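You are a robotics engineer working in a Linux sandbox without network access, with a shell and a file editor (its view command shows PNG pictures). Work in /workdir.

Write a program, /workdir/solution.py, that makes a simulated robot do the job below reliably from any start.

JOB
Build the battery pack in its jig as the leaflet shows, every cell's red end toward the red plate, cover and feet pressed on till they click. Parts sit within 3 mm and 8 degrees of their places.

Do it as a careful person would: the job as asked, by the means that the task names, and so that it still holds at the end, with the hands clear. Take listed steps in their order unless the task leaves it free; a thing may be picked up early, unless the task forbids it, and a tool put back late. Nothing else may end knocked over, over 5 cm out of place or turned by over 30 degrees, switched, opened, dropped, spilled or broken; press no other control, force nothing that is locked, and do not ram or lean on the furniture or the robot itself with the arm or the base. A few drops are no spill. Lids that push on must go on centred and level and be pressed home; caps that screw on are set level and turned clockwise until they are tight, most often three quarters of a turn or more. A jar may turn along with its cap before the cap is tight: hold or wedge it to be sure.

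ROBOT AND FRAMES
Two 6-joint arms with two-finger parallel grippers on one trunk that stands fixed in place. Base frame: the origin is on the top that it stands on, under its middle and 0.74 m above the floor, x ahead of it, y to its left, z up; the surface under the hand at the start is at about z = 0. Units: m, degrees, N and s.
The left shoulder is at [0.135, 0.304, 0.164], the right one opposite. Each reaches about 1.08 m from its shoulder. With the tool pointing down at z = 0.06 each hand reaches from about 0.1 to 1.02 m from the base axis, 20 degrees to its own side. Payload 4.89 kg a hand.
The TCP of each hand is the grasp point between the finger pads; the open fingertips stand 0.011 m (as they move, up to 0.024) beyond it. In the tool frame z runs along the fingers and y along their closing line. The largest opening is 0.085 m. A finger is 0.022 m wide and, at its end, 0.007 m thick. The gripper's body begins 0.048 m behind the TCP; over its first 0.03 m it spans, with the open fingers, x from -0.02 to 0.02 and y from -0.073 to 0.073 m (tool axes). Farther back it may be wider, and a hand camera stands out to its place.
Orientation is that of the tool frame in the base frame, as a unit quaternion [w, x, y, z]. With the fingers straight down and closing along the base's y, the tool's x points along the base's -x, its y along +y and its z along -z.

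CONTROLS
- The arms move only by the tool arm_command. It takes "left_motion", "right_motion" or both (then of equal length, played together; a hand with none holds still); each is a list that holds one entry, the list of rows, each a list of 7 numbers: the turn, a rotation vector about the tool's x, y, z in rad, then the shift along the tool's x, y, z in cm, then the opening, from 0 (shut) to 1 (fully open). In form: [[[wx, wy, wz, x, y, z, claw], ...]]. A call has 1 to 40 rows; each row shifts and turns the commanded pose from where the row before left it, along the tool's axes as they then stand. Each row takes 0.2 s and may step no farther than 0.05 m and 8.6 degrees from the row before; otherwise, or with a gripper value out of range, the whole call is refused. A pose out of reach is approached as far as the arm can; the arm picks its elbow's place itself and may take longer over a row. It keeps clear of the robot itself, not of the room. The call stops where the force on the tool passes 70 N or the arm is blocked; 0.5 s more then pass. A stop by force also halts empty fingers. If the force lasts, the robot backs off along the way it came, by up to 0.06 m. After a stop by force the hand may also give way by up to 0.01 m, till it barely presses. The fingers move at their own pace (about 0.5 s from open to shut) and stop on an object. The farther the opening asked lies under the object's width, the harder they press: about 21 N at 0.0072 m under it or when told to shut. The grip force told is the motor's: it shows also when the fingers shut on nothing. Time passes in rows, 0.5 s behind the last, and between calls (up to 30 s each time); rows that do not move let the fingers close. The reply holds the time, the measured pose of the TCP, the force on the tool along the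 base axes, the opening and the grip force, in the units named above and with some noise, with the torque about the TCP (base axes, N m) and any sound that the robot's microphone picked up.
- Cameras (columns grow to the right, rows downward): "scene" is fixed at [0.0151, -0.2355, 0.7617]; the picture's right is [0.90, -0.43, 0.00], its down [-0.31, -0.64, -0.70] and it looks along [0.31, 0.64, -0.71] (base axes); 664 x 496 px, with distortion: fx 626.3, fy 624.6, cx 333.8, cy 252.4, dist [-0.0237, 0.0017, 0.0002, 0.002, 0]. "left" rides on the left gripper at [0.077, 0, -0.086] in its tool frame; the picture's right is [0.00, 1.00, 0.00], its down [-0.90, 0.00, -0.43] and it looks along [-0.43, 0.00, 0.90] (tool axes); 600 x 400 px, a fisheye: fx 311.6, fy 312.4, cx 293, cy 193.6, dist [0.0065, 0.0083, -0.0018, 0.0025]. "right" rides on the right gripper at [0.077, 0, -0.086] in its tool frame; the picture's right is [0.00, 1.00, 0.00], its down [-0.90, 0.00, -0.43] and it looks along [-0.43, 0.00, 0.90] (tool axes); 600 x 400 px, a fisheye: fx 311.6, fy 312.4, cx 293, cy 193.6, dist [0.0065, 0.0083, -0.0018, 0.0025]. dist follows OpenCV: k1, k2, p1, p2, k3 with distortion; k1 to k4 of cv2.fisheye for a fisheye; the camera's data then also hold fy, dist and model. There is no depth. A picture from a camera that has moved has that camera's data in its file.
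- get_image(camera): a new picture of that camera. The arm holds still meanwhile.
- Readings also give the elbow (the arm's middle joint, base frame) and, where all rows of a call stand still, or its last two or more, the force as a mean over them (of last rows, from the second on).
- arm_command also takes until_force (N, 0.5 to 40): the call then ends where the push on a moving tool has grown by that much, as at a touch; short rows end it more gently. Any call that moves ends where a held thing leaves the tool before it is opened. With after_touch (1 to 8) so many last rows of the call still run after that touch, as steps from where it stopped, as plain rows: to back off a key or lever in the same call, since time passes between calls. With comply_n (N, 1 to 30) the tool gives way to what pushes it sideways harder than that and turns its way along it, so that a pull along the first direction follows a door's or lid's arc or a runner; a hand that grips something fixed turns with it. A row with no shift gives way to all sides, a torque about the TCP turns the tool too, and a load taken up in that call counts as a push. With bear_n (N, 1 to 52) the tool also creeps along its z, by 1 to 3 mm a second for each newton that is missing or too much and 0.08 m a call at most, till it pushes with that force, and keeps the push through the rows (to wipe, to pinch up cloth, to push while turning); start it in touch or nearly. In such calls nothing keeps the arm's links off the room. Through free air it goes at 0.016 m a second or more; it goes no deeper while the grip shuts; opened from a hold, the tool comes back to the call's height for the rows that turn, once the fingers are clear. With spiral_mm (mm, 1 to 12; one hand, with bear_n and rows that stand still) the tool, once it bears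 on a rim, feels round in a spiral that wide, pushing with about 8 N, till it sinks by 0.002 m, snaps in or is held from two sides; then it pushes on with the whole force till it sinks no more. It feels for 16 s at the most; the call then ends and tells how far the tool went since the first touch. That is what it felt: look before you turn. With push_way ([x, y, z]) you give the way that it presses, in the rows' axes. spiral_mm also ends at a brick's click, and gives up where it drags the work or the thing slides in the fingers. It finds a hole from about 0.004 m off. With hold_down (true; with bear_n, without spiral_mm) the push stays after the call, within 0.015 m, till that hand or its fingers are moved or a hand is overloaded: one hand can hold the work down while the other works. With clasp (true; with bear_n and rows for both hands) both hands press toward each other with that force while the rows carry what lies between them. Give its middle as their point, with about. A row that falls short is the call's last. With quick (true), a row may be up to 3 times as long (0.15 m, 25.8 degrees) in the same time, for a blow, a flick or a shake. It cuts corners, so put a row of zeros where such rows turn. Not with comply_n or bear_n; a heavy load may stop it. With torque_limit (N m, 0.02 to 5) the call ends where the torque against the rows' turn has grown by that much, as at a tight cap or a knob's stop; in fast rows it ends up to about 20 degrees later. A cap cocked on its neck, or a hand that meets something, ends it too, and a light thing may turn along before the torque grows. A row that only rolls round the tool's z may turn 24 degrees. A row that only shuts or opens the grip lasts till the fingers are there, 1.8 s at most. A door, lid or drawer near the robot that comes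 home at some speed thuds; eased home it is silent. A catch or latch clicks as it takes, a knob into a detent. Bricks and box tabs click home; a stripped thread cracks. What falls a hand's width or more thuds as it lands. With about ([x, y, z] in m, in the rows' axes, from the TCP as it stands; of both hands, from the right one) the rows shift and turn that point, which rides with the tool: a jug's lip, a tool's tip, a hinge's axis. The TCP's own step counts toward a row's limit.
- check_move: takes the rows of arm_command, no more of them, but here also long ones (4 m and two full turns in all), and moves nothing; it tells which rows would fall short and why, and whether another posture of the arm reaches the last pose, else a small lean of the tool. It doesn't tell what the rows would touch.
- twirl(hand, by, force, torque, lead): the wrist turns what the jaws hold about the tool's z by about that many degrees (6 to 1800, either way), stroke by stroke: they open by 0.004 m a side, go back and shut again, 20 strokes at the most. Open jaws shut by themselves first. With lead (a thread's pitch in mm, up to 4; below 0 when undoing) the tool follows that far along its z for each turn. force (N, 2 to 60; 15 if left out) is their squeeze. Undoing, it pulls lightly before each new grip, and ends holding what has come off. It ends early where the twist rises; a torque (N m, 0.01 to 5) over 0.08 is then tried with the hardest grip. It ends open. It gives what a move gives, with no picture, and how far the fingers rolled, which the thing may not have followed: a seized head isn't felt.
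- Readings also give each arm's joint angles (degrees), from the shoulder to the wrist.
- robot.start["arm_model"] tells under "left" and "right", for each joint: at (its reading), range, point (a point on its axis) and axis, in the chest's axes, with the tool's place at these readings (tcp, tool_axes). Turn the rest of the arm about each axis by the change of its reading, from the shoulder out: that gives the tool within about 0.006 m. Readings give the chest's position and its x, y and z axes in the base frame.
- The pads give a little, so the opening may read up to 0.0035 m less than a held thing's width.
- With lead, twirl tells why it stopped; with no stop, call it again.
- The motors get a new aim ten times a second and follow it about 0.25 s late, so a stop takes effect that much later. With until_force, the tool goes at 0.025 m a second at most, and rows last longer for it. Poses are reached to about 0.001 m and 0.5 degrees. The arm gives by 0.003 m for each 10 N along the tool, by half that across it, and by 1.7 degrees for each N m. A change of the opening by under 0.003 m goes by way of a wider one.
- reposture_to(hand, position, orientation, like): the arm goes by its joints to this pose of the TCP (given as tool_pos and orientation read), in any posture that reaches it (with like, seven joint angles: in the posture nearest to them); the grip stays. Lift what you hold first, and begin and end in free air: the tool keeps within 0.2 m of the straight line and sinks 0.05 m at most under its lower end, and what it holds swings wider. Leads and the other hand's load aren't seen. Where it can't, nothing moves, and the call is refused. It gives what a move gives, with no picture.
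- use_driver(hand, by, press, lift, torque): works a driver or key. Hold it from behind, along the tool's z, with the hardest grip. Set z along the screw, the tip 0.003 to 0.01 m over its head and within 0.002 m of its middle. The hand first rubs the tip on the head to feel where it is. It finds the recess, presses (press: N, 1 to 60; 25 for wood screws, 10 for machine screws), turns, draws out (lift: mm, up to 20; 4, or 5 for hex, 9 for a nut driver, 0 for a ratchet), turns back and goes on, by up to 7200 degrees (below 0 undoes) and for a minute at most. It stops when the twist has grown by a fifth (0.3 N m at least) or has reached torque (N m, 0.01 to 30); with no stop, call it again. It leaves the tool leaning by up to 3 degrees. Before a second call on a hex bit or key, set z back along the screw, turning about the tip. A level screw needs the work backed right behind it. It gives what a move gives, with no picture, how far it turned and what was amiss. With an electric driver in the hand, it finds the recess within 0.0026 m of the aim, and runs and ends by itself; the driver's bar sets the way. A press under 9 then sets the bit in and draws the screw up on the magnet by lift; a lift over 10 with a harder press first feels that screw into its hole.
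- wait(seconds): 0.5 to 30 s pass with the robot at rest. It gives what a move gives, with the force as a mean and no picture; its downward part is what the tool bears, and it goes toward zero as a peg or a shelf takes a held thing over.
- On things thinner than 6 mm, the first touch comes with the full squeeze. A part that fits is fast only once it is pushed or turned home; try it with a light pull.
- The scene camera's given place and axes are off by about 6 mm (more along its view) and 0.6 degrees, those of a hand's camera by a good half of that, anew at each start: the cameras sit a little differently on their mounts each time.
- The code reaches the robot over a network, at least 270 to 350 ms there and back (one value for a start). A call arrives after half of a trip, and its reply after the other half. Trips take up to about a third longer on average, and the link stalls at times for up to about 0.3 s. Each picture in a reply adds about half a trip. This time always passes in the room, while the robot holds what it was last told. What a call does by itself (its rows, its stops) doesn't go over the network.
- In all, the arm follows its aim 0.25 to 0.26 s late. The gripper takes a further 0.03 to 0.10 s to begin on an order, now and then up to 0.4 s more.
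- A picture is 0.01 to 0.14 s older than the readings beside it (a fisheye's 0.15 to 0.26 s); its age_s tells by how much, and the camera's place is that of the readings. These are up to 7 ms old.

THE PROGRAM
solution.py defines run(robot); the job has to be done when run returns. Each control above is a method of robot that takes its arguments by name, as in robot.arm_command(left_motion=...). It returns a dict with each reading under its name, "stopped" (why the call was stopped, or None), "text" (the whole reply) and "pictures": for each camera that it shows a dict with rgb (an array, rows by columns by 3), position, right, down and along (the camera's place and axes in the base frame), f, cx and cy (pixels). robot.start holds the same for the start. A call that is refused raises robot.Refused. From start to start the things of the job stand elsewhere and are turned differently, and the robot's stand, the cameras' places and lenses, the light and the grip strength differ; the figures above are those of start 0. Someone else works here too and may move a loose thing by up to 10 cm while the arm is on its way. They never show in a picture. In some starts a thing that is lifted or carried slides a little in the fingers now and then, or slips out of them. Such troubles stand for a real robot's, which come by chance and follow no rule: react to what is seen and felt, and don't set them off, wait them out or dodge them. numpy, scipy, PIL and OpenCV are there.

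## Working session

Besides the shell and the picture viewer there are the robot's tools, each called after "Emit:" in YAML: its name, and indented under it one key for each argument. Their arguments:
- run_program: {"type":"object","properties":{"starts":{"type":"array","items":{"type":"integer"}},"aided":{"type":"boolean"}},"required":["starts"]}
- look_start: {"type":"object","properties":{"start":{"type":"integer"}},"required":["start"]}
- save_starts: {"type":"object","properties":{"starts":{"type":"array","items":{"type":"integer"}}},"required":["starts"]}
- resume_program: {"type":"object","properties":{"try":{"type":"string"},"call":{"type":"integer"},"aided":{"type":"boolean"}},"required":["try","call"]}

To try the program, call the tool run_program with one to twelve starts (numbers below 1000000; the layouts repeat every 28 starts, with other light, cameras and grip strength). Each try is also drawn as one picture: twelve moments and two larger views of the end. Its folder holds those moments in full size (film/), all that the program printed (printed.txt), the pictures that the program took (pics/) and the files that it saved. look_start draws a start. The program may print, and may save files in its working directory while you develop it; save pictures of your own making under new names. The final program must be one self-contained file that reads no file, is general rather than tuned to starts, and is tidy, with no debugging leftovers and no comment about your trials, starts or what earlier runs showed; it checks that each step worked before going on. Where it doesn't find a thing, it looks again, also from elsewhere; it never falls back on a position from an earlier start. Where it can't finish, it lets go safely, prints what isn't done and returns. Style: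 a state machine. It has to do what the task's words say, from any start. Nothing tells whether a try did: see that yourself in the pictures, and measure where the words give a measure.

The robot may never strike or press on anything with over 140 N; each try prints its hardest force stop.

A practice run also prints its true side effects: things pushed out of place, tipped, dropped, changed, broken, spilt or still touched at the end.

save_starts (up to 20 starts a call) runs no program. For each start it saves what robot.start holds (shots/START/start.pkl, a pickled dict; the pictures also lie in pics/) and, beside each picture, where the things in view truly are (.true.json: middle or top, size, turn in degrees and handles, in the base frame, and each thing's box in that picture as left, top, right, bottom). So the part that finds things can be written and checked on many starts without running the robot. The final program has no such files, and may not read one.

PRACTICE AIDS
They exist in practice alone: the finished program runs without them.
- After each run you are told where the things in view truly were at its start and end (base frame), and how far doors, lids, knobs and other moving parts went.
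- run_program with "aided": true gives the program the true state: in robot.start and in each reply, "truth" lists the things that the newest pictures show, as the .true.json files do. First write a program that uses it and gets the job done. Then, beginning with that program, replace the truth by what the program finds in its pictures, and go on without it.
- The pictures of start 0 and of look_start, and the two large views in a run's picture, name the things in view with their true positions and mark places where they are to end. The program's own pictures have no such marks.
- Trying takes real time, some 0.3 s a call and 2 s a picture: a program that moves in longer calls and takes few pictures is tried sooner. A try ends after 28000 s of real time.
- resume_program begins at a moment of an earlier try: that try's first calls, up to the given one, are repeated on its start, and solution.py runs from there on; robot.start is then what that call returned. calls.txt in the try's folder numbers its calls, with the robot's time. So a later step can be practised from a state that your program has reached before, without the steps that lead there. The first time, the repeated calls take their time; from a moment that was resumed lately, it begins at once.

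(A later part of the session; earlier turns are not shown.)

```bash
cd /workdir; cat src/e_planner.py
```

```text
# ---------------------------------------------------------------- planning

CLEAR_HEIGHT = 0.045
HOVER = 0.04
LONGEST_DROP = 8
BOUNDS = Boxes.spanning((-900, -450, -1500, 1500, -100, 1500), (-900, 1500, -1500, -750, -100, 1500))
TRUNK = Boxes.spanning((-300, 80, -220, 220, -100, 130))


def crowding(room):
    """The cost of having little room left."""
    return np.where(room > -0.003, (np.clip(0.025 - room, 0, None) / 0.01) ** 2, np.inf)


def cheapest(costs, most):
    """The indices of so many of the lowest finite costs."""
    order = np.argsort(costs, None)[:most]
    return zip(*np.unravel_index(order[np.isfinite(costs.ravel()[order])], costs.shape))


@dataclass
class Hold:
    """How an arm holds a part: grip is the tool's pose in the part's frame. It is let go by drop over target."""
    arm: Arm
    pinch: Pinch
    grip: np.ndarray
    cost: float
    target: np.ndarray = None
    drop: float = 0

    def hand(self):
        """The room that the hand takes, in the part's frame, as it comes, shuts, opens and goes."""
        opened = hand_boxes(self.pinch.opening)
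        return (opened + opened.at(shift(-0.015 * Z)) + hand_boxes(self.pinch.width * MM)).at(self.grip)


class Planner:
    """Keeps the arms clear of each other, of themselves, of the wall and of the leaflet."""

    def __init__(self, arms):
        self.arms, self.mishaps = arms, {arm: [] for arm in arms}
        leftmost = max(np.max(arm.linkage.links(arm.joints, WIDEST), (0, 1))[1] for arm in arms)
        self.room = BOUNDS + Boxes.spanning((-900, 900, leftmost / MM + 80, 1500, -100, 1500),
                                            (520, 900, -900, 900, -100, 270))

    def furnish(self, jig):
        self.room = BOUNDS + ROOM.at(jig)

    def other(self, arm):
        return self.arms[1 - self.arms.index(arm)]

    def margin(self, arm, joints, opening, their_joints=None, hands_meet=False):
        """The least room left anywhere, in metres. The other arm is parked unless its joints are given."""
        linkage, guards, other = arm.linkage, Linkage.GUARDS, self.other(arm)
        spare = linkage.travel_left(joints)
        valid = spare > 0
        a, b = linkage.links(joints[valid], opening)
        i, j = Linkage.OWN_PAIRS
        own = capsule_gaps((a[:, i], b[:, i], guards[i]), (a[:, j], b[:, j], guards[j])).min(-1)
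        theirs = np.broadcast_to(PARKED[other.side] if their_joints is None else their_joints, joints.shape)
        between = capsule_gaps((a[:, :, None], b[:, :, None], guards[:, None]),
                               (*other.linkage.links(theirs[valid][:, None], other.opening), guards))
        between[:, Linkage.HAND:, Linkage.HAND:] += hands_meet
        points = a[:, :, None] + (b - a)[:, :, None] * np.linspace(0, 1, 4)[:, None]
        room = (self.room.distance(points).min(-1) - Linkage.RADII).min(-1) - 0.004
        trunk = (TRUNK.distance(points).min(-1) - Linkage.RADII)[:, Linkage.FOREARM:].min(-1)
        bench = (points[..., 2].min(-1) - Linkage.RADII)[:, Linkage.SHOULDER:Linkage.FINGERS].min(-1) - 0.03
        spare[valid] = np.min([spare[valid], own, between.min((-1, -2)), room, trunk, bench], 0)
        return np.nan_to_num(spare, nan=-1)

    def awkwardness(self, arm, stages, opening, steepest=56):
        """The cost of each tool pose of stages[0], which is reached by way of the other stages."""
        tools = stages[0]
        slant = np.degrees(np.arccos(np.clip(-tools[..., 2, 2], -1, 1)))
        costs, fine = np.full(slant.shape, np.inf), slant < steepest
        room = self.margin(arm, arm.linkage.joints(np.stack(stages)[:, fine]), opening).min(0)
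        costs[fine] = (slant[fine] / 30) ** 2 + crowding(room)
        for mishap in self.mishaps[arm]:
            apart = np.hypot(norm((tools - mishap)[..., :3, 3]) / 0.015, norm(norm((tools - mishap)[..., :3, :3])) / 0.6)
            costs += np.where(apart < 0.3, np.inf, 6 * np.exp(-apart ** 2))
        return costs

    def lifted(self, arm, tools, height, opening):
        """The tools so much higher: straight up or, where that is cramped, back along the fingers."""
        up = raised(tools, height)
        back = tools @ shift(height / np.minimum(tools[..., 2, 2:3], -0.5) * Z)
        rooms = [self.margin(arm, arm.linkage.joints(poses), opening) for poses in (up, back)]
        return np.where((rooms[0] < np.minimum(rooms[1] - MM, 2 * MM))[:, None, None], back, up)

    # -- ways through the air

    def routes(self, arm, goal):
        """Free ways to the goal joints, the shortest first, each as tool poses a row apart."""
        start, other = arm.linkage.joints(arm.aim), self.other(arm)
        start = arm.joints if np.isnan(start).any() else start
        opening = max(arm.opening, arm.width)
        body = hand_boxes(opening)
        corners = (body if arm.load is None else body + arm.load).corners()
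        solid = self.room if other.load is None else self.room + other.load.at(other.pose)

        def rooms(joints):
            tools = arm.linkage.tool(joints)
            points = corners @ np.swapaxes(tools[:, :3, :3], 1, 2) + tools[:, None, :3, 3]
            return np.stack([self.margin(arm, joints, opening, other.joints),
                             points[..., 2].min(-1) - CLEAR_HEIGHT + 0.014, solid.distance(points).min(-1)], -1)

        ends = np.array([start, goal])
        allowed = rooms(ends) - 0.003

        def free(a, b):
            joints = np.linspace(a, b, int(abs(b - a).max() / 3) + 3)
            away = abs(joints[:, None] - ends).max(-1)[..., None] * 0.0003
            return (rooms(joints) >= np.minimum((allowed + away).min(1), 0.012)).all()

        for stops in self.detours(arm, start, goal):
            stops = [start, *stops, goal]
            if all(free(a, b) for a, b in zip(stops, stops[1:])):
                yield [pose for a, b in zip(stops, stops[1:]) for pose in self.steps(arm, a, b)]

    def detours(self, arm, start, goal):
        """Lists of joint poses to pass on the way, the shortest first."""
        yield []
        linkage, random = arm.linkage, np.random.default_rng(0)
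        ends = linkage.tool(np.array([start, goal]))
        for height in (0.03, 0.08, 0.15):
            above = linkage.joints(raised(ends, height))
            if not np.isnan(above).any():
                yield list(above)
        blend = random.uniform(0, 1, (600, 2, 6))
        stops = start + (goal - start) * np.sort(blend, 1)
        stops += random.normal(size=blend.shape) * (12, 12, 18, 15, 12, 10) * random.uniform(0.2, 2, (600, 1, 1))
        stops[::2, 1] = stops[::2, 0]
        stops = stops[(self.margin(arm, stops, WIDEST, self.other(arm).joints) > 0.012).all(-1)]
        length = norm(stops[:, 0] - start) + norm(stops[:, 1] - stops[:, 0]) + norm(goal - stops[:, 1])
        yield from stops[np.argsort(length)[:120]]

    @staticmethod
    def steps(arm, start, goal):
        for rows in count(1):
            poses = arm.linkage.tool(np.linspace(start, goal, rows + 1))
            moves = untwist(inverse(poses[:-1]) @ poses[1:])
            if norm(moves[:, :3]).max() < 0.04 and norm(moves[:, 3:]).max() < np.radians(7.5):
                return list(poses[1:])

    # -- poses to look and to press from

    def viewpoints(self, arm, target, distance, unlike):
        """Tool poses that put the target before the camera, from other sides than the pictures in unlike."""
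        yaw, pitch, roll = np.array(list(product(range(0, 360, 15), (-25, -12, 0, 12, 25), (-25, -12, 0, 12, 25)))).T
        poses = shift(target) @ turn(Z, yaw) @ turn(Y, -pitch) @ turn(X, roll) @ DOWN
        sight = np.array([-np.sin(0.3), 0, np.cos(0.3)])
        poses = poses @ shift(-sight * distance - CAMERA)
        joints, sights = arm.linkage.joints(poses), poses[:, :3, :3] @ sight
        fine = self.margin(arm, joints, WIDEST) > 0.015
        fine &= hand_boxes(WIDEST).at(poses).corners()[..., 2].min(-1) > CLEAR_HEIGHT
        costs = np.degrees(np.arccos(-sights[:, 2])) / 10 + abs(joints - arm.joints).max(-1) / 60
        for picture in unlike:
            costs += 4 * (poses[:, :3, 1] @ picture.pose[:3, 0] > 0.4)
            costs += 3 * np.exp(-(norm(sights - unit(target - picture.eye)) / 0.3) ** 2)
        return [poses[index] for index in cheapest(np.where(fine, costs, np.inf), 4)]

    def touches(self, arm, point, things):
        """Tool poses that rest the shut fingertips on the point, the handiest first."""
        yaw, lean = np.array(list(product(range(0, 360, 15), range(-40, 41, 10)))).T
        poses = shift(point) @ turn(Z, yaw) @ turn(Y, lean) @ shift(-0.011 * np.sign(lean)[:, None] * X)
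        poses = poses @ DOWN @ shift(-fingertip(0) * Z)
        costs = self.awkwardness(arm, [poses, raised(poses, 0.025)], 0) + (lean / 17) ** 2
        costs += abs(arm.linkage.joints(poses) - arm.joints).max(-1) / 60
        fine = hand_boxes(0).at(poses).gap(things) > 0.7 * MM
        return [poses[index] for index in cheapest(np.where(fine, costs, np.inf), 4)]

    # -- ways to hold a part

    def picks(self, arm, pinch, part, things):
        """The pinch's grips, and what it costs to take the part up with each."""
        grips, costs = pinch.grips(part.kind.half)
        tools = part.pose @ grips
        lifted = self.lifted(arm, tools, max(CLEAR_HEIGHT - part.kind.underside(part.pose), 0.02), pinch.opening)
        costs = costs + self.awkwardness(arm, [tools, tools @ shift(-HOVER * Z), lifted], pinch.opening)
        grips, costs, tools = (values[np.isfinite(costs)] for values in (grips, costs, tools))
        fine = hand_boxes(pinch.opening).at(tools).gap(things) > MM
        return grips[fine], costs[fine]

    def placings(self, arm, pinch, grips, costs, part, targets, things, most_drop):
        """Holds, with these grips, that put the part on one of the targets and touch no things."""
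        tools = targets[:, None] @ grips
        lifted = raised(tools, CLEAR_HEIGHT - part.kind.underside(targets)[:, None])
        costs = costs + self.awkwardness(arm, [tools, lifted], pinch.opening)
        costs += np.nan_to_num(abs(arm.linkage.joints(tools) - arm.linkage.joints(part.pose @ grips)).max(-1)) / 300
        hand = hand_boxes((pinch.width + 4) * MM) + hand_boxes(pinch.width * MM)
        drops = np.arange(0, most_drop + 0.1, 0.5) * MM
        for t, g in cheapest(costs, 40):
            fits = hand.at(raised(tools[t, g], drops)).gap(things) > 0.7 * MM
            if fits.any():
                drop = drops[fits.argmax()]
                yield Hold(arm, pinch, grips[g], costs[t, g] + drop / (4 * MM), targets[t], drop)

    def carries(self, part, targets, things, most_drop):
        """The holds with which one arm takes the part to one of the targets, best first."""
        holds = []
        for pinch, arm in product(part.kind.pinches, self.arms):
            if all(hold.cost > pinch.cost for hold in holds):
                holds += self.placings(arm, pinch, *self.picks(arm, pinch, part, things), part, targets, things, most_drop)
        return sorted(holds, key=lambda hold: hold.cost)

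    def relay(self, part, targets, things):
        """Two holds, if there are any: one takes the part up and hands it to the other, which puts it on a target."""
        kind, pairs = part.kind, []
        for giver, taker in (self.arms, self.arms[::-1]):
            gives = [Hold(giver, pinch, grip, cost) for pinch in kind.pinches
                     for grip, cost in zip(*self.picks(giver, pinch, part, things))]
            takes = [hold for pinch in kind.pinches if not pinch.flat for hold in
                     self.placings(taker, pinch, *pinch.grips(kind.half), part, targets, things, kind.drop)]
            pairs += product(*(sorted(holds, key=lambda hold: hold.cost)[:30] for holds in (gives, takes)))
        pairs.sort(key=lambda pair: pair[0].cost + pair[1].cost)
        for give, take in islice((pair for pair in pairs if pair[0].hand().gap(pair[1].hand()) > 1.5 * MM), 8):
            give.target = self.meeting(part, give, take)
            if give.target is not None:
                return [give, take]
        return []

    def meeting(self, part, give, take):
        """A pose of the part, low over the bench, at which both arms can hold it."""
        middle = Rotation.align_vectors(Z[None], -(give.grip + take.grip)[None, :3, 2])[0].as_rotvec()
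        draws = np.random.default_rng(0).uniform((0.25, 0, 0.06, 0, -12, -12), (0.45, 0.35, 0.1, 360, 12, 12), (1000, 6))
        poses = shift(draws[:, :3]) @ turn(Z, draws[:, 3]) @ turn(X, draws[:, 4]) @ turn(Y, draws[:, 5])
        poses = poses @ twist(np.r_[0, 0, 0, middle])
        giving, taking, coming = (hold.arm.linkage.joints(poses @ hold.grip @ shift(-back * Z))
                                  for hold, back in ((give, 0), (take, 0), (take, 1.5 * HOVER)))
        room = np.min([self.margin(give.arm, giving, give.pinch.opening, taking, hands_meet=True),
                       self.margin(take.arm, taking, take.pinch.opening, giving, hands_meet=True),
                       self.margin(take.arm, coming, take.pinch.opening, giving)], 0)
        costs = crowding(room - 0.01) + norm(draws[:, :3] - part.pose[:3, 3]) / 0.1 + draws[:, 2] / 0.03
        costs += self.awkwardness(give.arm, [poses @ give.grip], give.pinch.opening, 65)
        costs += self.awkwardness(take.arm, [poses @ take.grip], take.pinch.opening, 65)
        costs[part.kind.underside(poses) < CLEAR_HEIGHT] = np.inf
        return next((poses[index] for index in cheapest(costs, 1)), None)
```

```bash
cd /workdir; cat src/f_bench.py src/g_job.py
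```

```text
# ---------------------------------------------------------------- what is on the bench

# The kinds that are hardest to mistake come first, so that their places are ruled out for the others.
KINDS = (CELL, COVER, PLATES['red'], PLATES['yellow'], PLATES['blue'], BOARD, FUSE, PLATES['black'], FOOT)
# The heights, in millimetres, at which a fallen part is looked for.
SUPPORTS = (0, 4, 8, 12, 16, 21, 26, 30)


def levelled(pose):
    """The pose turned, by as little as it takes, until one of its axes is upright."""
    axis = max((*pose[:3, :3].T, *-pose[:3, :3].T), key=lambda axis: axis[2])
    return nudge(pose, np.r_[0, 0, 0, unit(np.cross(axis, Z)) * np.arccos(min(axis[2], 1))])


class Bench:
    """The jig, the loose parts and the seats, as far as they have been seen.

    upset holds the kinds of which one may have fallen; hints are places that need another look.
    """
    CELL_SIZE = 4 * MM

    def __init__(self):
        self.jig, self.bare = None, 0
        self.parts, self.hints, self.upset = [], [], set()
        self.seats = seats()

    def loose(self, kind):
        return [part for part in self.parts if part.kind is kind]

    def missing(self, kind):
        return max(sum(seat.kind is kind and seat.part is None for seat in self.seats) - len(self.loose(kind)), 0)

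    def forget(self, part):
        self.parts = [other for other in self.parts if other is not part]
        self.upset.add(part.kind)

    def fill(self, seat, part):
        self.forget(part)
        seat.part = Part(seat.kind, self.jig @ seat.pose)
        self.upset = set(filter(self.missing, self.upset))

    def things(self, but=None, fixed=TOP + SHELL):
        """Boxes round everything that the fingers must not touch."""
        parts = self.parts + [seat.part for seat in self.seats if seat.part]
        return sum((part.box for part in parts if part is not but), fixed.at(self.jig))

    def occupant(self, seat):
        """A loose part that has come to lie in or just over the seat."""
        for part in self.loose(seat.kind):
            for pose in self.jig @ seat.pose @ seat.kind.symmetries:
                off = difference(part.pose, pose)
                if norm(off[:2]) < 4 * MM and off[2] < 10 * MM and norm(off[3:]) < np.radians(22):
                    return part
        return None

    def clearings(self, part):
        """Poses in which the part would rest on the bare bench with room all round, upright or as it lay."""
        points = sheet(self.jig, *BENCH, 0, self.CELL_SIZE)
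        room = cv2.distanceTransform(np.pad(np.uint8(self.bare > 0.5), 1), cv2.DIST_L2, 3)[1:-1, 1:-1] * self.CELL_SIZE
        room = np.minimum(room, self.things(part, ROOM + SHELL).distance(points))
        places = []
        for point in sorted(points[room > part.kind.half.max() + 0.018], key=lambda point: norm(point - part.pose[:3, 3])):
            if len(places) < 10 and all(norm(point - place) > 0.05 for place in places):
                places.append(point)
        lying = shift(-part.pose[:3, 3]) @ levelled(part.pose)
        rests = [UPRIGHT[0]] + [lying] * int(lying[2, 2] < 0.5)
        return [np.array([shift(place - part.kind.underside(rest) * Z) @ turn(Z, yaw) @ rest
                          for place in places for yaw in range(0, 360, 30)]).reshape(-1, 4, 4) for rest in rests]

    def measure(self, part, pictures):
        """Fits the part to the pictures that show it best. From 0 to 1, how well they agree; None if too few do."""
        kind, blind = part.kind, self.things(but=part)
        key = kind.figure(part.pose, part.pose[:3, 3] + Z)[0].box.at(part.pose).corners()
        views = [picture for picture in pictures if picture.shows(key).mean() > 0.7]
        views = sorted(views, key=lambda picture: picture.pixel_size(part.pose[:3, 3]))[:4]
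        if len(views) < 2:
            return None
        if part.fallen:
            levers = np.sqrt(dot(kind.half, kind.half) - kind.half ** 2)
            match = fit(kind, part.pose, views, looseness(part.pose, (2, 2, 2), np.degrees(3 * MM / levers)), blind)
            level = levelled(match.pose)
            support = min((0, kind.stands * MM), key=lambda height: abs(height - kind.underside(level)))
            if abs(support - kind.underside(level)) < 2.5 * MM:
                lying = fit(kind, raised(level, support - kind.underside(level)), views, kind.sliding, blind)
                match = lying if lying.found > match.found - 0.06 else match
        else:
            match = fit(kind, part.pose, views, kind.sliding, blind)
        part.pose = match.pose
        if kind.telltale and abs(part.pose[2, 2]) < 0.5:
            part.pose = right_way_up(kind, part.pose, views)
        return match.found * np.median([tint(kind, part.pose, view) for view in views])

    def possible(self, part):
        """Whether the part would lie clear of the jig and of the known parts or, if it fell, at most rest on them."""
        if part.fallen:
            return part.box.gap(self.things(part, TOP + JIG_PLATE)) > -2.5 * MM
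        return part.box.gap(self.things(part, SHELL)) > 2 * MM

    def candidates(self, kind, pictures):
        for rest, fallen in [(UPRIGHT[0], False)] + [(rest, True) for rest in kind.rests if kind in self.upset]:
            key = kind.figure(rest, Z)[0]
            like_shell = key.colour == 'black' and key.shape != 'window'
            taken = self.things(fixed=ROOM + (SHELL if like_shell else JIG_PLATE))
            supports = SUPPORTS if fallen else [kind.stands]
            for pose in spot(kind, rest, supports, pictures, self.jig, taken, self.missing(kind) + 3):
                yield Part(kind, pose, fallen)

    def survey(self, pictures):
        """Forgets the loose parts that the pictures contradict, and adds the missing ones that they show."""
        self.hints = []
        share, worth = mosaic(pictures, sheet(self.jig, *BENCH, 0, self.CELL_SIZE), bareness)
        self.bare = np.where(worth > 0.05, share, self.bare)
        for part in list(self.parts):
            pose, score = part.pose, self.measure(part, pictures)
            part.pose = pose
            if score is not None and score < 0.3:
                self.forget(part)
        for kind in filter(self.missing, KINDS):
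            scores = {part: self.measure(part, pictures) for part in self.candidates(kind, pictures)}
            for part in sorted(scores, key=lambda part: 0.05 * part.fallen - (scores[part] or 0)):
                if self.missing(kind) and self.possible(part):
                    if (scores[part] or 0) > kind.least_score:
                        self.parts.append(part)
                    elif scores[part] is None or scores[part] > 0.35:
                        self.hints.append(part.pose[:3, 3])


# ---------------------------------------------------------------- the job

class State(Enum):
    FIND_JIG = auto()
    CALIBRATE = auto()
    SEARCH = auto()
    PLAN = auto()
    APPROACH = auto()
    GRASP = auto()
    CARRY = auto()
    HAND_OVER = auto()
    SET_DOWN = auto()
    INSERT = auto()
    PRESS = auto()
    CHECK = auto()
    RECOVER = auto()
    FINISH = auto()
    DONE = auto()


# Where to try next, in millimetres across and along a part, when it lands on the rim of its seat.
FEELERS = ((0, 0), (0, 0), (0.8, 0), (-0.8, 0), (0, 1), (0, -1), (1.4, 0.8), (-1.4, -0.8), (1.4, -0.8), (-1.4, 0.8))
MOST_SETBACKS = 8
MOST_LOOKS = 20


class Job:
    """The state machine: each state is a method that returns the next state, or raises Trouble."""

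    def __init__(self, robot):
        self.link = Link(robot)
        self.arms = [Arm(self.link, side) for side in ('left', 'right')]
        self.planner, self.bench = Planner(self.arms), Bench()
        self.calibrated = False
        self.pictures = []      # taken since anything on the bench was last moved
        self.lead = None        # where the part that is looked for was last
        self.part = None
        self.hold = None        # how the part is, or is about to be, held
        self.goals = []         # what the part is being carried to: the next hold, the seat or (None) the bench
        self.setbacks = 0       # since the last part was seated
        self.clicks = 0         # heard until then

    def run(self, state=State.FIND_JIG):
        while state is not State.DONE:
            state = self.step(state)

    def step(self, state):
        try:
            return getattr(self, state.name.lower())()
        except Trouble as trouble:
            print(f'{state.name}: {trouble}')
            self.setbacks += 1
            return State.RECOVER if self.setbacks < MOST_SETBACKS else State.FINISH

    @property
    def seat(self):
        return next((seat for seat in self.bench.seats if seat.part is None), None)

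    # -- moving and looking

    def move(self, arm, joints, onward=()):
        """Takes the arm to the joints through free air, if it could also go on through onward. Tells whether it went."""
        for poses in islice(self.planner.routes(arm, joints), 4):
            if arm.reaches([*poses, *onward]):
                arm.follow(poses)
                return True
        return False

    def park(self, arm):
        if abs(arm.joints - PARKED[arm.side]).max() > 5 and not self.move(arm, np.array(PARKED[arm.side], float)):
            raise Trouble(f'the {arm.side} arm finds no way aside')

    def travel(self, arm, pose, *onward):
        """Moves the tool to the pose, with the other arm out of the way. What proves out of reach is remembered."""
        if self.planner.other(arm).load is None:
            self.park(self.planner.other(arm))
        self.arm = arm
        went = self.move(arm, arm.linkage.joints(pose), onward)
        if not went:
            self.planner.mishaps[arm].append(onward[0] if onward else pose)
        return went

    def rise(self, arm):
        """Lifts the hand and its load, gently at first, until they are clear of all that is on the bench."""
        opening = max(arm.opening, arm.width)
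        hand = hand_boxes(opening)
        height = CLEAR_HEIGHT - (hand if arm.load is None else hand + arm.load).at(arm.aim).corners()[:, 2].min()
        if height > 0:
            way = difference(self.planner.lifted(arm, arm.aim[None], height, opening)[0], arm.aim)[:3]
            heights = np.unique(np.cumsum(np.minimum(np.arange(3, 20), 10) * MM).clip(0, height))
            arm.follow(shift(heights[:, None] / height * way) @ arm.aim, rest=0)

    def look(self, target, distance, arms=None, unlike=()):
        """A picture of the target, if one can be had."""
        for arm in arms or (self.arm, self.planner.other(self.arm)):
            for pose in self.planner.viewpoints(arm, target, distance, unlike):
                arm.opening = WIDEST
                if self.travel(arm, pose):
                    return [arm.picture()]
        return []

    # -- gripping and pressing

    def holding(self, hold):
        return -3.5 * MM < hold.arm.width - hold.pinch.width * MM < 1.5 * MM

    def confirm(self, hold):
        if not self.holding(hold):
            raise Trouble(f'the {self.part.kind.name} is not between the fingers')

    def take(self, hold, pose):
        """Brings the open fingers round the part at the pose, and shuts them."""
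        arm, tool = hold.arm, pose @ hold.grip
        arm.slide(tool @ shift(-0.015 * Z), step=0.01, rest=1)
        goal = tool
        if arm.feel(tool, 6, 0.005):
            short = -(inverse(tool) @ arm.pose)[2, 3]
            if short > 2 * MM:
                self.planner.mishaps[arm].append(tool)
                raise Trouble('the fingers met something')
            goal = tool @ shift(-(short + MM) * Z)
        arm.settle(goal, goal, (1, 0.5, 1, 1, 1, 1))
        # The fingers centre and square the part; it keeps its place only in the plane of the pads.
        hold.grip = hold.grip @ twist(untwist(inverse(tool) @ arm.pose) * (1, 0, 1, 0, 1, 0))
        arm.set_opening(0)
        if not self.holding(hold):
            self.planner.mishaps[arm].append(tool)
        self.confirm(hold)
        arm.load = self.part.kind.box.at(inverse(hold.grip))

    def let_go(self):
        hold, self.hold = self.hold, None
        hold.arm.load = None
        hold.arm.set_opening(max(hold.arm.width, hold.pinch.width * MM) + 4 * MM)
        self.rise(hold.arm)

    def push(self, point, force, middle=None):
        """Presses on the point with the shut fingertips. Returns how far over it they stopped.

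        Given the part's middle, an end that stands high is also drawn toward it, off the rib that it has caught on.
        """
        things = self.bench.things(but=self.part)
        for arm in (self.arm, self.planner.other(self.arm)):
            for touch in self.planner.touches(arm, point, things):
                arm.opening = 0
                if self.travel(arm, raised(touch, max(CLEAR_HEIGHT - point[2], 0.015)), touch):
                    arm.slide(raised(touch, 0.013), step=0.006, rest=0)
                    arm.feel(raised(touch, -0.006), force, 0.002)
                    height = difference(arm.pose, touch)[2]
                    arm.aim = arm.pose
                    if middle is not None and height > 3 * MM:
                        drawn = np.arange(6)[:, None] * MM * unit((middle - point) * (1, 1, 0))
                        arm.play(shift(drawn - 4 * MM * Z) @ arm.aim, free=False)
                    self.rise(arm)
                    return height
        raise Trouble(f'the {self.seat.name} cannot be reached to press it')

    # -- states

    def find_jig(self):
        """Finds the jig in the first pictures or, failing that, in a sweep over the bench."""
        first = [arm.first_picture for arm in self.arms]
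        sweep = (picture for y in (0.2, 0.4, 0, 0.3, -0.2) for picture in self.look(np.array([0.3, y, 0]), 0.33))
        for picture in chain([] if self.setbacks else first, sweep):
            jig, score = spot_jig(picture)
            jig, marks, _ = max((adjust(jig @ turn(Z, yaw), [picture], 5 * MM) for yaw in ALONG), key=lambda way: way[1])
            if score > 0.3 and marks >= 3:
                self.bench.jig = jig
                self.planner.furnish(jig)
                return State.CALIBRATE
        raise Trouble('the jig was not found')

    def calibrate(self):
        """Measures on the shell's marks how each camera sits, and makes the two arms agree about the jig."""
        jigs, self.pictures = [], []
        for arm in self.arms:
            jig, pictures = self.bench.jig, []
            for *place, distance in ((0, 0.08, 0.18), (0.03, 0, 0.22), (0, -0.08, 0.18), (-0.02, 0.04, 0.17), (0.02, -0.05, 0.2)):
                pictures += self.look(carry(jig, (*place, 0)), distance, [arm], pictures)
            for reach in (8 * MM, 3 * MM):
                jig, marks, miss = adjust(jig, pictures, reach, [arm.camera])
            note('calibrated', arm.side, len(pictures), marks, round(miss, 2), (untwist(arm.camera.mount) * 1000).round(1), (untwist(jig) * 1000).round(1))
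            if marks < 15 or miss > 0.7:
                raise Trouble(f'the {arm.side} camera does not see the marks in the shell well enough')
            grid = sheet(jig, *BENCH, 0, 0.01)
            arm.camera.grey *= np.median(np.vstack([picture.colours(grid)[picture.shows(grid)] for picture in pictures]), 0)
            jigs.append(jig)
            self.pictures += pictures
        self.bench.jig = nudge(jigs[0], difference(jigs[1], jigs[0]) / 2)
        self.planner.furnish(self.bench.jig)
        for arm, jig in zip(self.arms, jigs):
            arm.camera.stand = self.bench.jig @ inverse(jig)
            arm.aim = arm.camera.stand @ arm.aim
        self.calibrated = True
        return State.SEARCH

    def search(self):
        """Looks at the lead from three sides, then wherever the bench is least known, until nothing is missing."""
        bench, lead = self.bench, self.lead
        grid = sheet(bench.jig, *BENCH, 0.01, 0.02)
        likely = (self.planner.room.distance(grid) > 0) * (1 if lead is None else np.exp(-norm(grid - lead) / 0.15))
        tried = np.zeros(grid.shape[:2])
        for looks in range(1, MOST_LOOKS + 1):
            views = tried + sum(picture.shows(grid) & (norm(grid - picture.eye) < 0.36) for picture in self.pictures)
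            need = cv2.GaussianBlur(0.4 ** views * likely, (0, 0), 3, borderType=cv2.BORDER_CONSTANT)
            need += sum(np.exp(-norm(grid - hint) / 0.02) for hint in bench.hints) * 0.2 ** tried
            near = lead is not None and looks <= 3
            target = lead if near else grid[np.unravel_index(need.argmax(), need.shape)]
            tried += norm(grid - target) < 0.05
            self.pictures += self.look(target, 0.2 if near else 0.26, unlike=self.pictures[-2 if near else -1:])
            if looks >= (6 if lead is None else 3) and self.pictures:
                bench.survey(self.pictures)
                if not any(map(bench.missing, KINDS)):
                    break
        note('searched', looks, [(kind.name, bench.missing(kind)) for kind in KINDS if bench.missing(kind)])
        self.pictures, self.lead, bench.hints = [], None, []
        return State.PLAN

    def plan(self):
        """Chooses the next part and its way: straight to the seat, from hand to hand, or first to a better place."""
        seat, bench, planner = self.seat, self.bench, self.planner
        if seat is None:
            return State.FINISH
        kind, targets = seat.kind, bench.jig @ seat.pose @ seat.kind.symmetries
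        occupant = bench.occupant(seat)
        if seat.presses < 2 and (occupant or kind in bench.upset and bench.missing(kind)):
            self.part = occupant or Part(kind, bench.jig @ seat.pose)
            return State.PRESS
        seat.presses = 0
        waiting = [bench.occupant(other) for other in bench.seats if other.part is None]
        parts = [occupant] if occupant else [part for part in bench.loose(kind) if part not in waiting]
        if not parts:
            bench.upset.add(kind)
            raise Trouble(f'the {seat.name} was not found')
        for group in ([part for part in parts if part.fallen], [part for part in parts if not part.fallen]):
            ways = [(hold, part) for part in group for hold in planner.carries(part, targets, bench.things(but=part), kind.drop)]
            if ways:
                self.hold, self.part = min(ways, key=lambda way: way[0].cost + 1.5 * (way[0].arm is not self.arm))
                self.goals = [seat]
                return State.APPROACH
            for self.part in group:
                if holds := self.roundabout(self.part, targets):
                    self.hold, *self.goals = holds
                    return State.APPROACH
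        raise Trouble(f'there is no way to take the {kind.name} to its seat')

    def roundabout(self, part, targets):
        """A first hold and the goals that follow it, for a part that no hand can take straight to its seat."""
        kind, planner, things = part.kind, self.planner, self.bench.things(but=part)
        if holds := planner.relay(part, targets, things):
            return [*holds, self.seat]
        for places in self.bench.clearings(part):
            for hold in planner.carries(part, places, things, LONGEST_DROP)[:12]:
                there = Part(kind, hold.target)
                if planner.carries(there, targets, things, kind.drop) or planner.relay(there, targets, things) \
                        or there.pose[2, 2] < 0.5 and planner.carries(there, self.bench.clearings(there)[0], things, LONGEST_DROP):
                    return [hold, None]
        return []

    def approach(self):
        """Hovers over the part and makes sure that it is still there."""
        hold, part = self.hold, self.part
        arm, pick = hold.arm, part.pose @ hold.grip
        arm.set_opening(hold.pinch.opening)
        note(self.seat.name, arm.side, 'pinch', part.kind.pinches.index(hold.pinch), 'cost %.1f drop %.1f' % (hold.cost, hold.drop * 1000), [type(g).__name__ for g in self.goals])
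        if not self.travel(arm, pick @ shift(-HOVER * Z), pick, *self.planner.lifted(arm, pick[None], 0.04, arm.opening)):
            return State.PLAN
        match = fit(part.kind, part.pose, [arm.picture()], part.kind.sliding, self.bench.things(but=part))
        note('  hover', (difference(match.pose, part.pose) * 1000).round(1)[[0, 1, 5]], round(match.seen, 2), round(match.found, 2), true_near(self, match.pose))
        moved = Part(part.kind, match.pose).apart(part)
        if match.found < 0.5 or moved > 3.5 * MM:
            raise Trouble(f'the {part.kind.name} is not where it was seen')
        part.pose = match.pose
        return State.GRASP

    def grasp(self):
        self.take(self.hold, self.part.pose)
        self.rise(self.hold.arm)
        self.confirm(self.hold)
        return State.CARRY

    def carry(self):
        """Takes the part over its next goal."""
        hold, goal = self.hold, self.goals[0]
        place = hold.target @ hold.grip
        above = raised(place, max(CLEAR_HEIGHT - self.part.kind.underside(hold.target), 0))
        if not self.travel(hold.arm, above, place):
            raise Trouble(f'the {hold.arm.side} arm cannot take the {self.part.kind.name} there')
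        self.confirm(hold)
        return State.SET_DOWN if goal is None else State.INSERT if goal is self.seat else State.HAND_OVER

    def hand_over(self):
        giver, taker = self.hold, self.goals[0]
        pose = giver.arm.pose @ inverse(giver.grip)
        taker.arm.opening = taker.pinch.opening
        if not self.travel(taker.arm, pose @ taker.grip @ shift(-1.5 * HOVER * Z), pose @ taker.grip):
            raise Trouble(f'the {taker.arm.side} hand cannot reach the other')
        self.confirm(giver)
        idle = taker
        try:
            self.take(taker, pose)
            self.hold, self.goals, idle = taker, self.goals[1:], giver
        finally:
            idle.arm.load = None
            idle.arm.set_opening(idle.pinch.opening)
            idle.arm.slide(idle.arm.aim @ shift(-1.5 * HOVER * Z), step=0.006)
        self.confirm(taker)
        return State.CARRY

    def set_down(self):
        """Stands the part on the bench, to be found and taken anew."""
        hold = self.hold
        place = raised(hold.target @ hold.grip, hold.drop)
        hold.arm.slide(raised(place, 0.01), step=0.01)
        hold.arm.feel(place if hold.drop else raised(place, -2 * MM), 3, 0.002)
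        self.let_go()
        self.bench.forget(self.part)
        self.lead, self.part = hold.target[:3, 3], None
        self.setbacks += 1
        return State.SEARCH

    def insert(self):
        """Looks once more at the shell and at the part in the fingers, then feels the part into its seat."""
        hold, seat = self.hold, self.seat
        arm, kind = hold.arm, seat.kind
        picture, held = arm.picture(), arm.pose @ inverse(hold.grip)
        match = fit(kind, held, [picture], looseness(arm.pose, (2, 0.3, 1.5), (0.3, 5, 0.5)))
        slid = difference(match.pose, held)
        if match.found > 0.6 and (norm(slid[:3]) > 3.5 * MM or norm(slid[3:]) > np.radians(6)):
            hold.grip = inverse(match.pose) @ arm.pose
        jig, marks, _ = adjust(self.bench.jig, [picture], 2 * MM)
        target = shift(0.7 * (marks >= 3) * difference(jig @ seat.pose, hold.target)[:3]) @ hold.target
        note('  w', arm.width, 'in hand', (untwist(inverse(arm.pose) @ match.pose @ inverse(held) @ arm.pose) * 1000).round(1), round(match.seen, 2), round(match.found, 2), 'jig', marks, (difference(target, hold.target)[:2] * 1000).round(1), true_near(self, held))
        place = target @ hold.grip
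        height = seat.rim + 1.5 * MM - kind.underside(target)
        arm.slide(raised(place, height), step=0.01)
        arm.settle(raised(place, height), target, np.maximum(kind.slack, (0.5, 0.5, 0, 0, 0, 0)))
        for across, along in FEELERS:
            aside = shift(target[:3, :2] @ (across * MM, along * MM)) @ place
            arm.slide(raised(aside, height), step=0.002, rest=0)
            arm.feel(raised(aside, hold.drop or -3 * MM), 8, 0.001)
            self.confirm(hold)
            height = difference(arm.pose, place)[2] + 1.5 * MM
            note('  feel', round(hold.drop * 1000, 1), (difference(arm.pose, place)[:3] * 1000).round(1), 'clicks', self.link.clicks)
            if height < hold.drop + 3 * MM:
                break
        if height > hold.drop + 4.5 * MM:
            raise Trouble(f'the {seat.name} does not go in')
        if kind is CELL:
            arm.settle(raised(place, hold.drop), target, kind.slack)
        self.part.pose = target
        self.let_go()
        return State.PRESS

    def press(self):
        """Presses the part home, at its ends too if it stands proud, and tells by touch that it is there."""
        seat, kind = self.seat, self.seat.kind
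        seat.presses += 1
        middle, *ends = carry(self.bench.jig @ seat.pose, kind.thumbs * kind.half)
        force = 20 if kind.snaps else 6
        height = self.push(middle, force)
        for firmer in (1.5, 2):
            note('  press %.1f' % (height * 1000), 'clicks', self.link.clicks)
            if height > 1.5 * MM or kind.snaps and height > -2.5 * MM and self.link.clicks == self.clicks:
                for end in ends:
                    h = self.push(end, firmer * force, None if kind.snaps else middle)
                    note('   end %.1f' % (h * 1000))
                height = self.push(middle, firmer * force)
        if abs(height) > 2.2 * MM:
            raise Trouble(f'the {seat.name} ' + ('stands proud' if height > 0 else 'is not in its seat'))
        if kind.snaps and self.link.clicks == self.clicks:
            print(f'the {seat.name} is down, but no click was heard')
        return State.CHECK

    def check(self):
        """Looks at the seated part; a black one does not stand out, and the touch has to do."""
        seat, kind, arm = self.seat, self.seat.kind, self.arm
        pose, pictures = self.bench.jig @ seat.pose, []
        while kind.patches[0].colour != 'black':
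            if pictures:
                pictures += self.look(pose[:3, 3], 0.17, unlike=pictures) or pictures[-1:]
            else:
                arm.opening = 0.03
                arm.slide(raised(arm.aim, 0.015))
                pictures = [arm.picture()]
            match = fit(kind, pose, pictures, looseness(pose, (1, 1, 1), (2, 2, 2)), self.bench.things(but=self.part))
            note('  seated', (difference(match.pose, pose) * 1000).round(1), round(match.seen, 2), round(match.found, 2), true_near(self, pose, 0.008))
            if match.found > 0.68 and match.seen > 0.3 and norm(difference(match.pose, pose)[:3]) < 2.5 * MM:
                break
            if len(pictures) == 3:
                raise Trouble(f'the {seat.name} does not look right in its seat')
        self.bench.fill(seat, self.part)
        self.part, self.setbacks, self.clicks = None, 0, self.link.clicks
        return State.PLAN

    def recover(self):
        """Sets down what is still held, or else withdraws and looks for the part anew."""
        if not self.calibrated:
            return State.FIND_JIG
        hold, part = self.hold, self.part
        for arm in self.arms:
            arm.aim = arm.pose
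        if part is not None:
            self.lead = part.pose[:3, 3]
        if hold and hold.arm.load is not None and self.holding(hold):
            self.rise(hold.arm)
            places = np.concatenate(self.bench.clearings(part))
            ways = self.planner.placings(hold.arm, hold.pinch, hold.grip[None], 0, part, places, self.bench.things(but=part), LONGEST_DROP)
            if way := min(ways, key=lambda way: way.cost + 5 * (way.target[2, 2] < 0.5), default=None):
                self.hold, self.goals = way, [None]
                return State.CARRY
        self.stand_down()
        if part is not None:
            self.bench.forget(part)
        self.part = None
        return State.SEARCH

    def stand_down(self):
        """Lowers a held part until it rests on something, lets go, and lifts both hands clear."""
        if self.hold:
            arm = self.hold.arm
            if arm.load is not None:
                self.lead = (arm.pose @ inverse(self.hold.grip))[:3, 3] * (1, 1, 0) + 0.01 * Z
                if self.holding(self.hold):
                    arm.feel(raised(arm.aim, -arm.load.at(arm.aim).corners()[:, 2].min()), 4, 0.004)
            self.let_go()
        for arm in self.arms:
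            self.rise(arm)

    def finish(self):
        for step in (self.stand_down, *(partial(self.park, arm) for arm in self.arms)):
            try:
                step()
            except Trouble as trouble:
                print(f'FINISH: {trouble}')
        undone = [seat.name for seat in self.bench.seats if seat.part is None]
        print(f'Not done: {", ".join(undone)}.' if undone else 'The battery pack is built.')
        return State.DONE


def run(robot):
    Job(robot).run()
```

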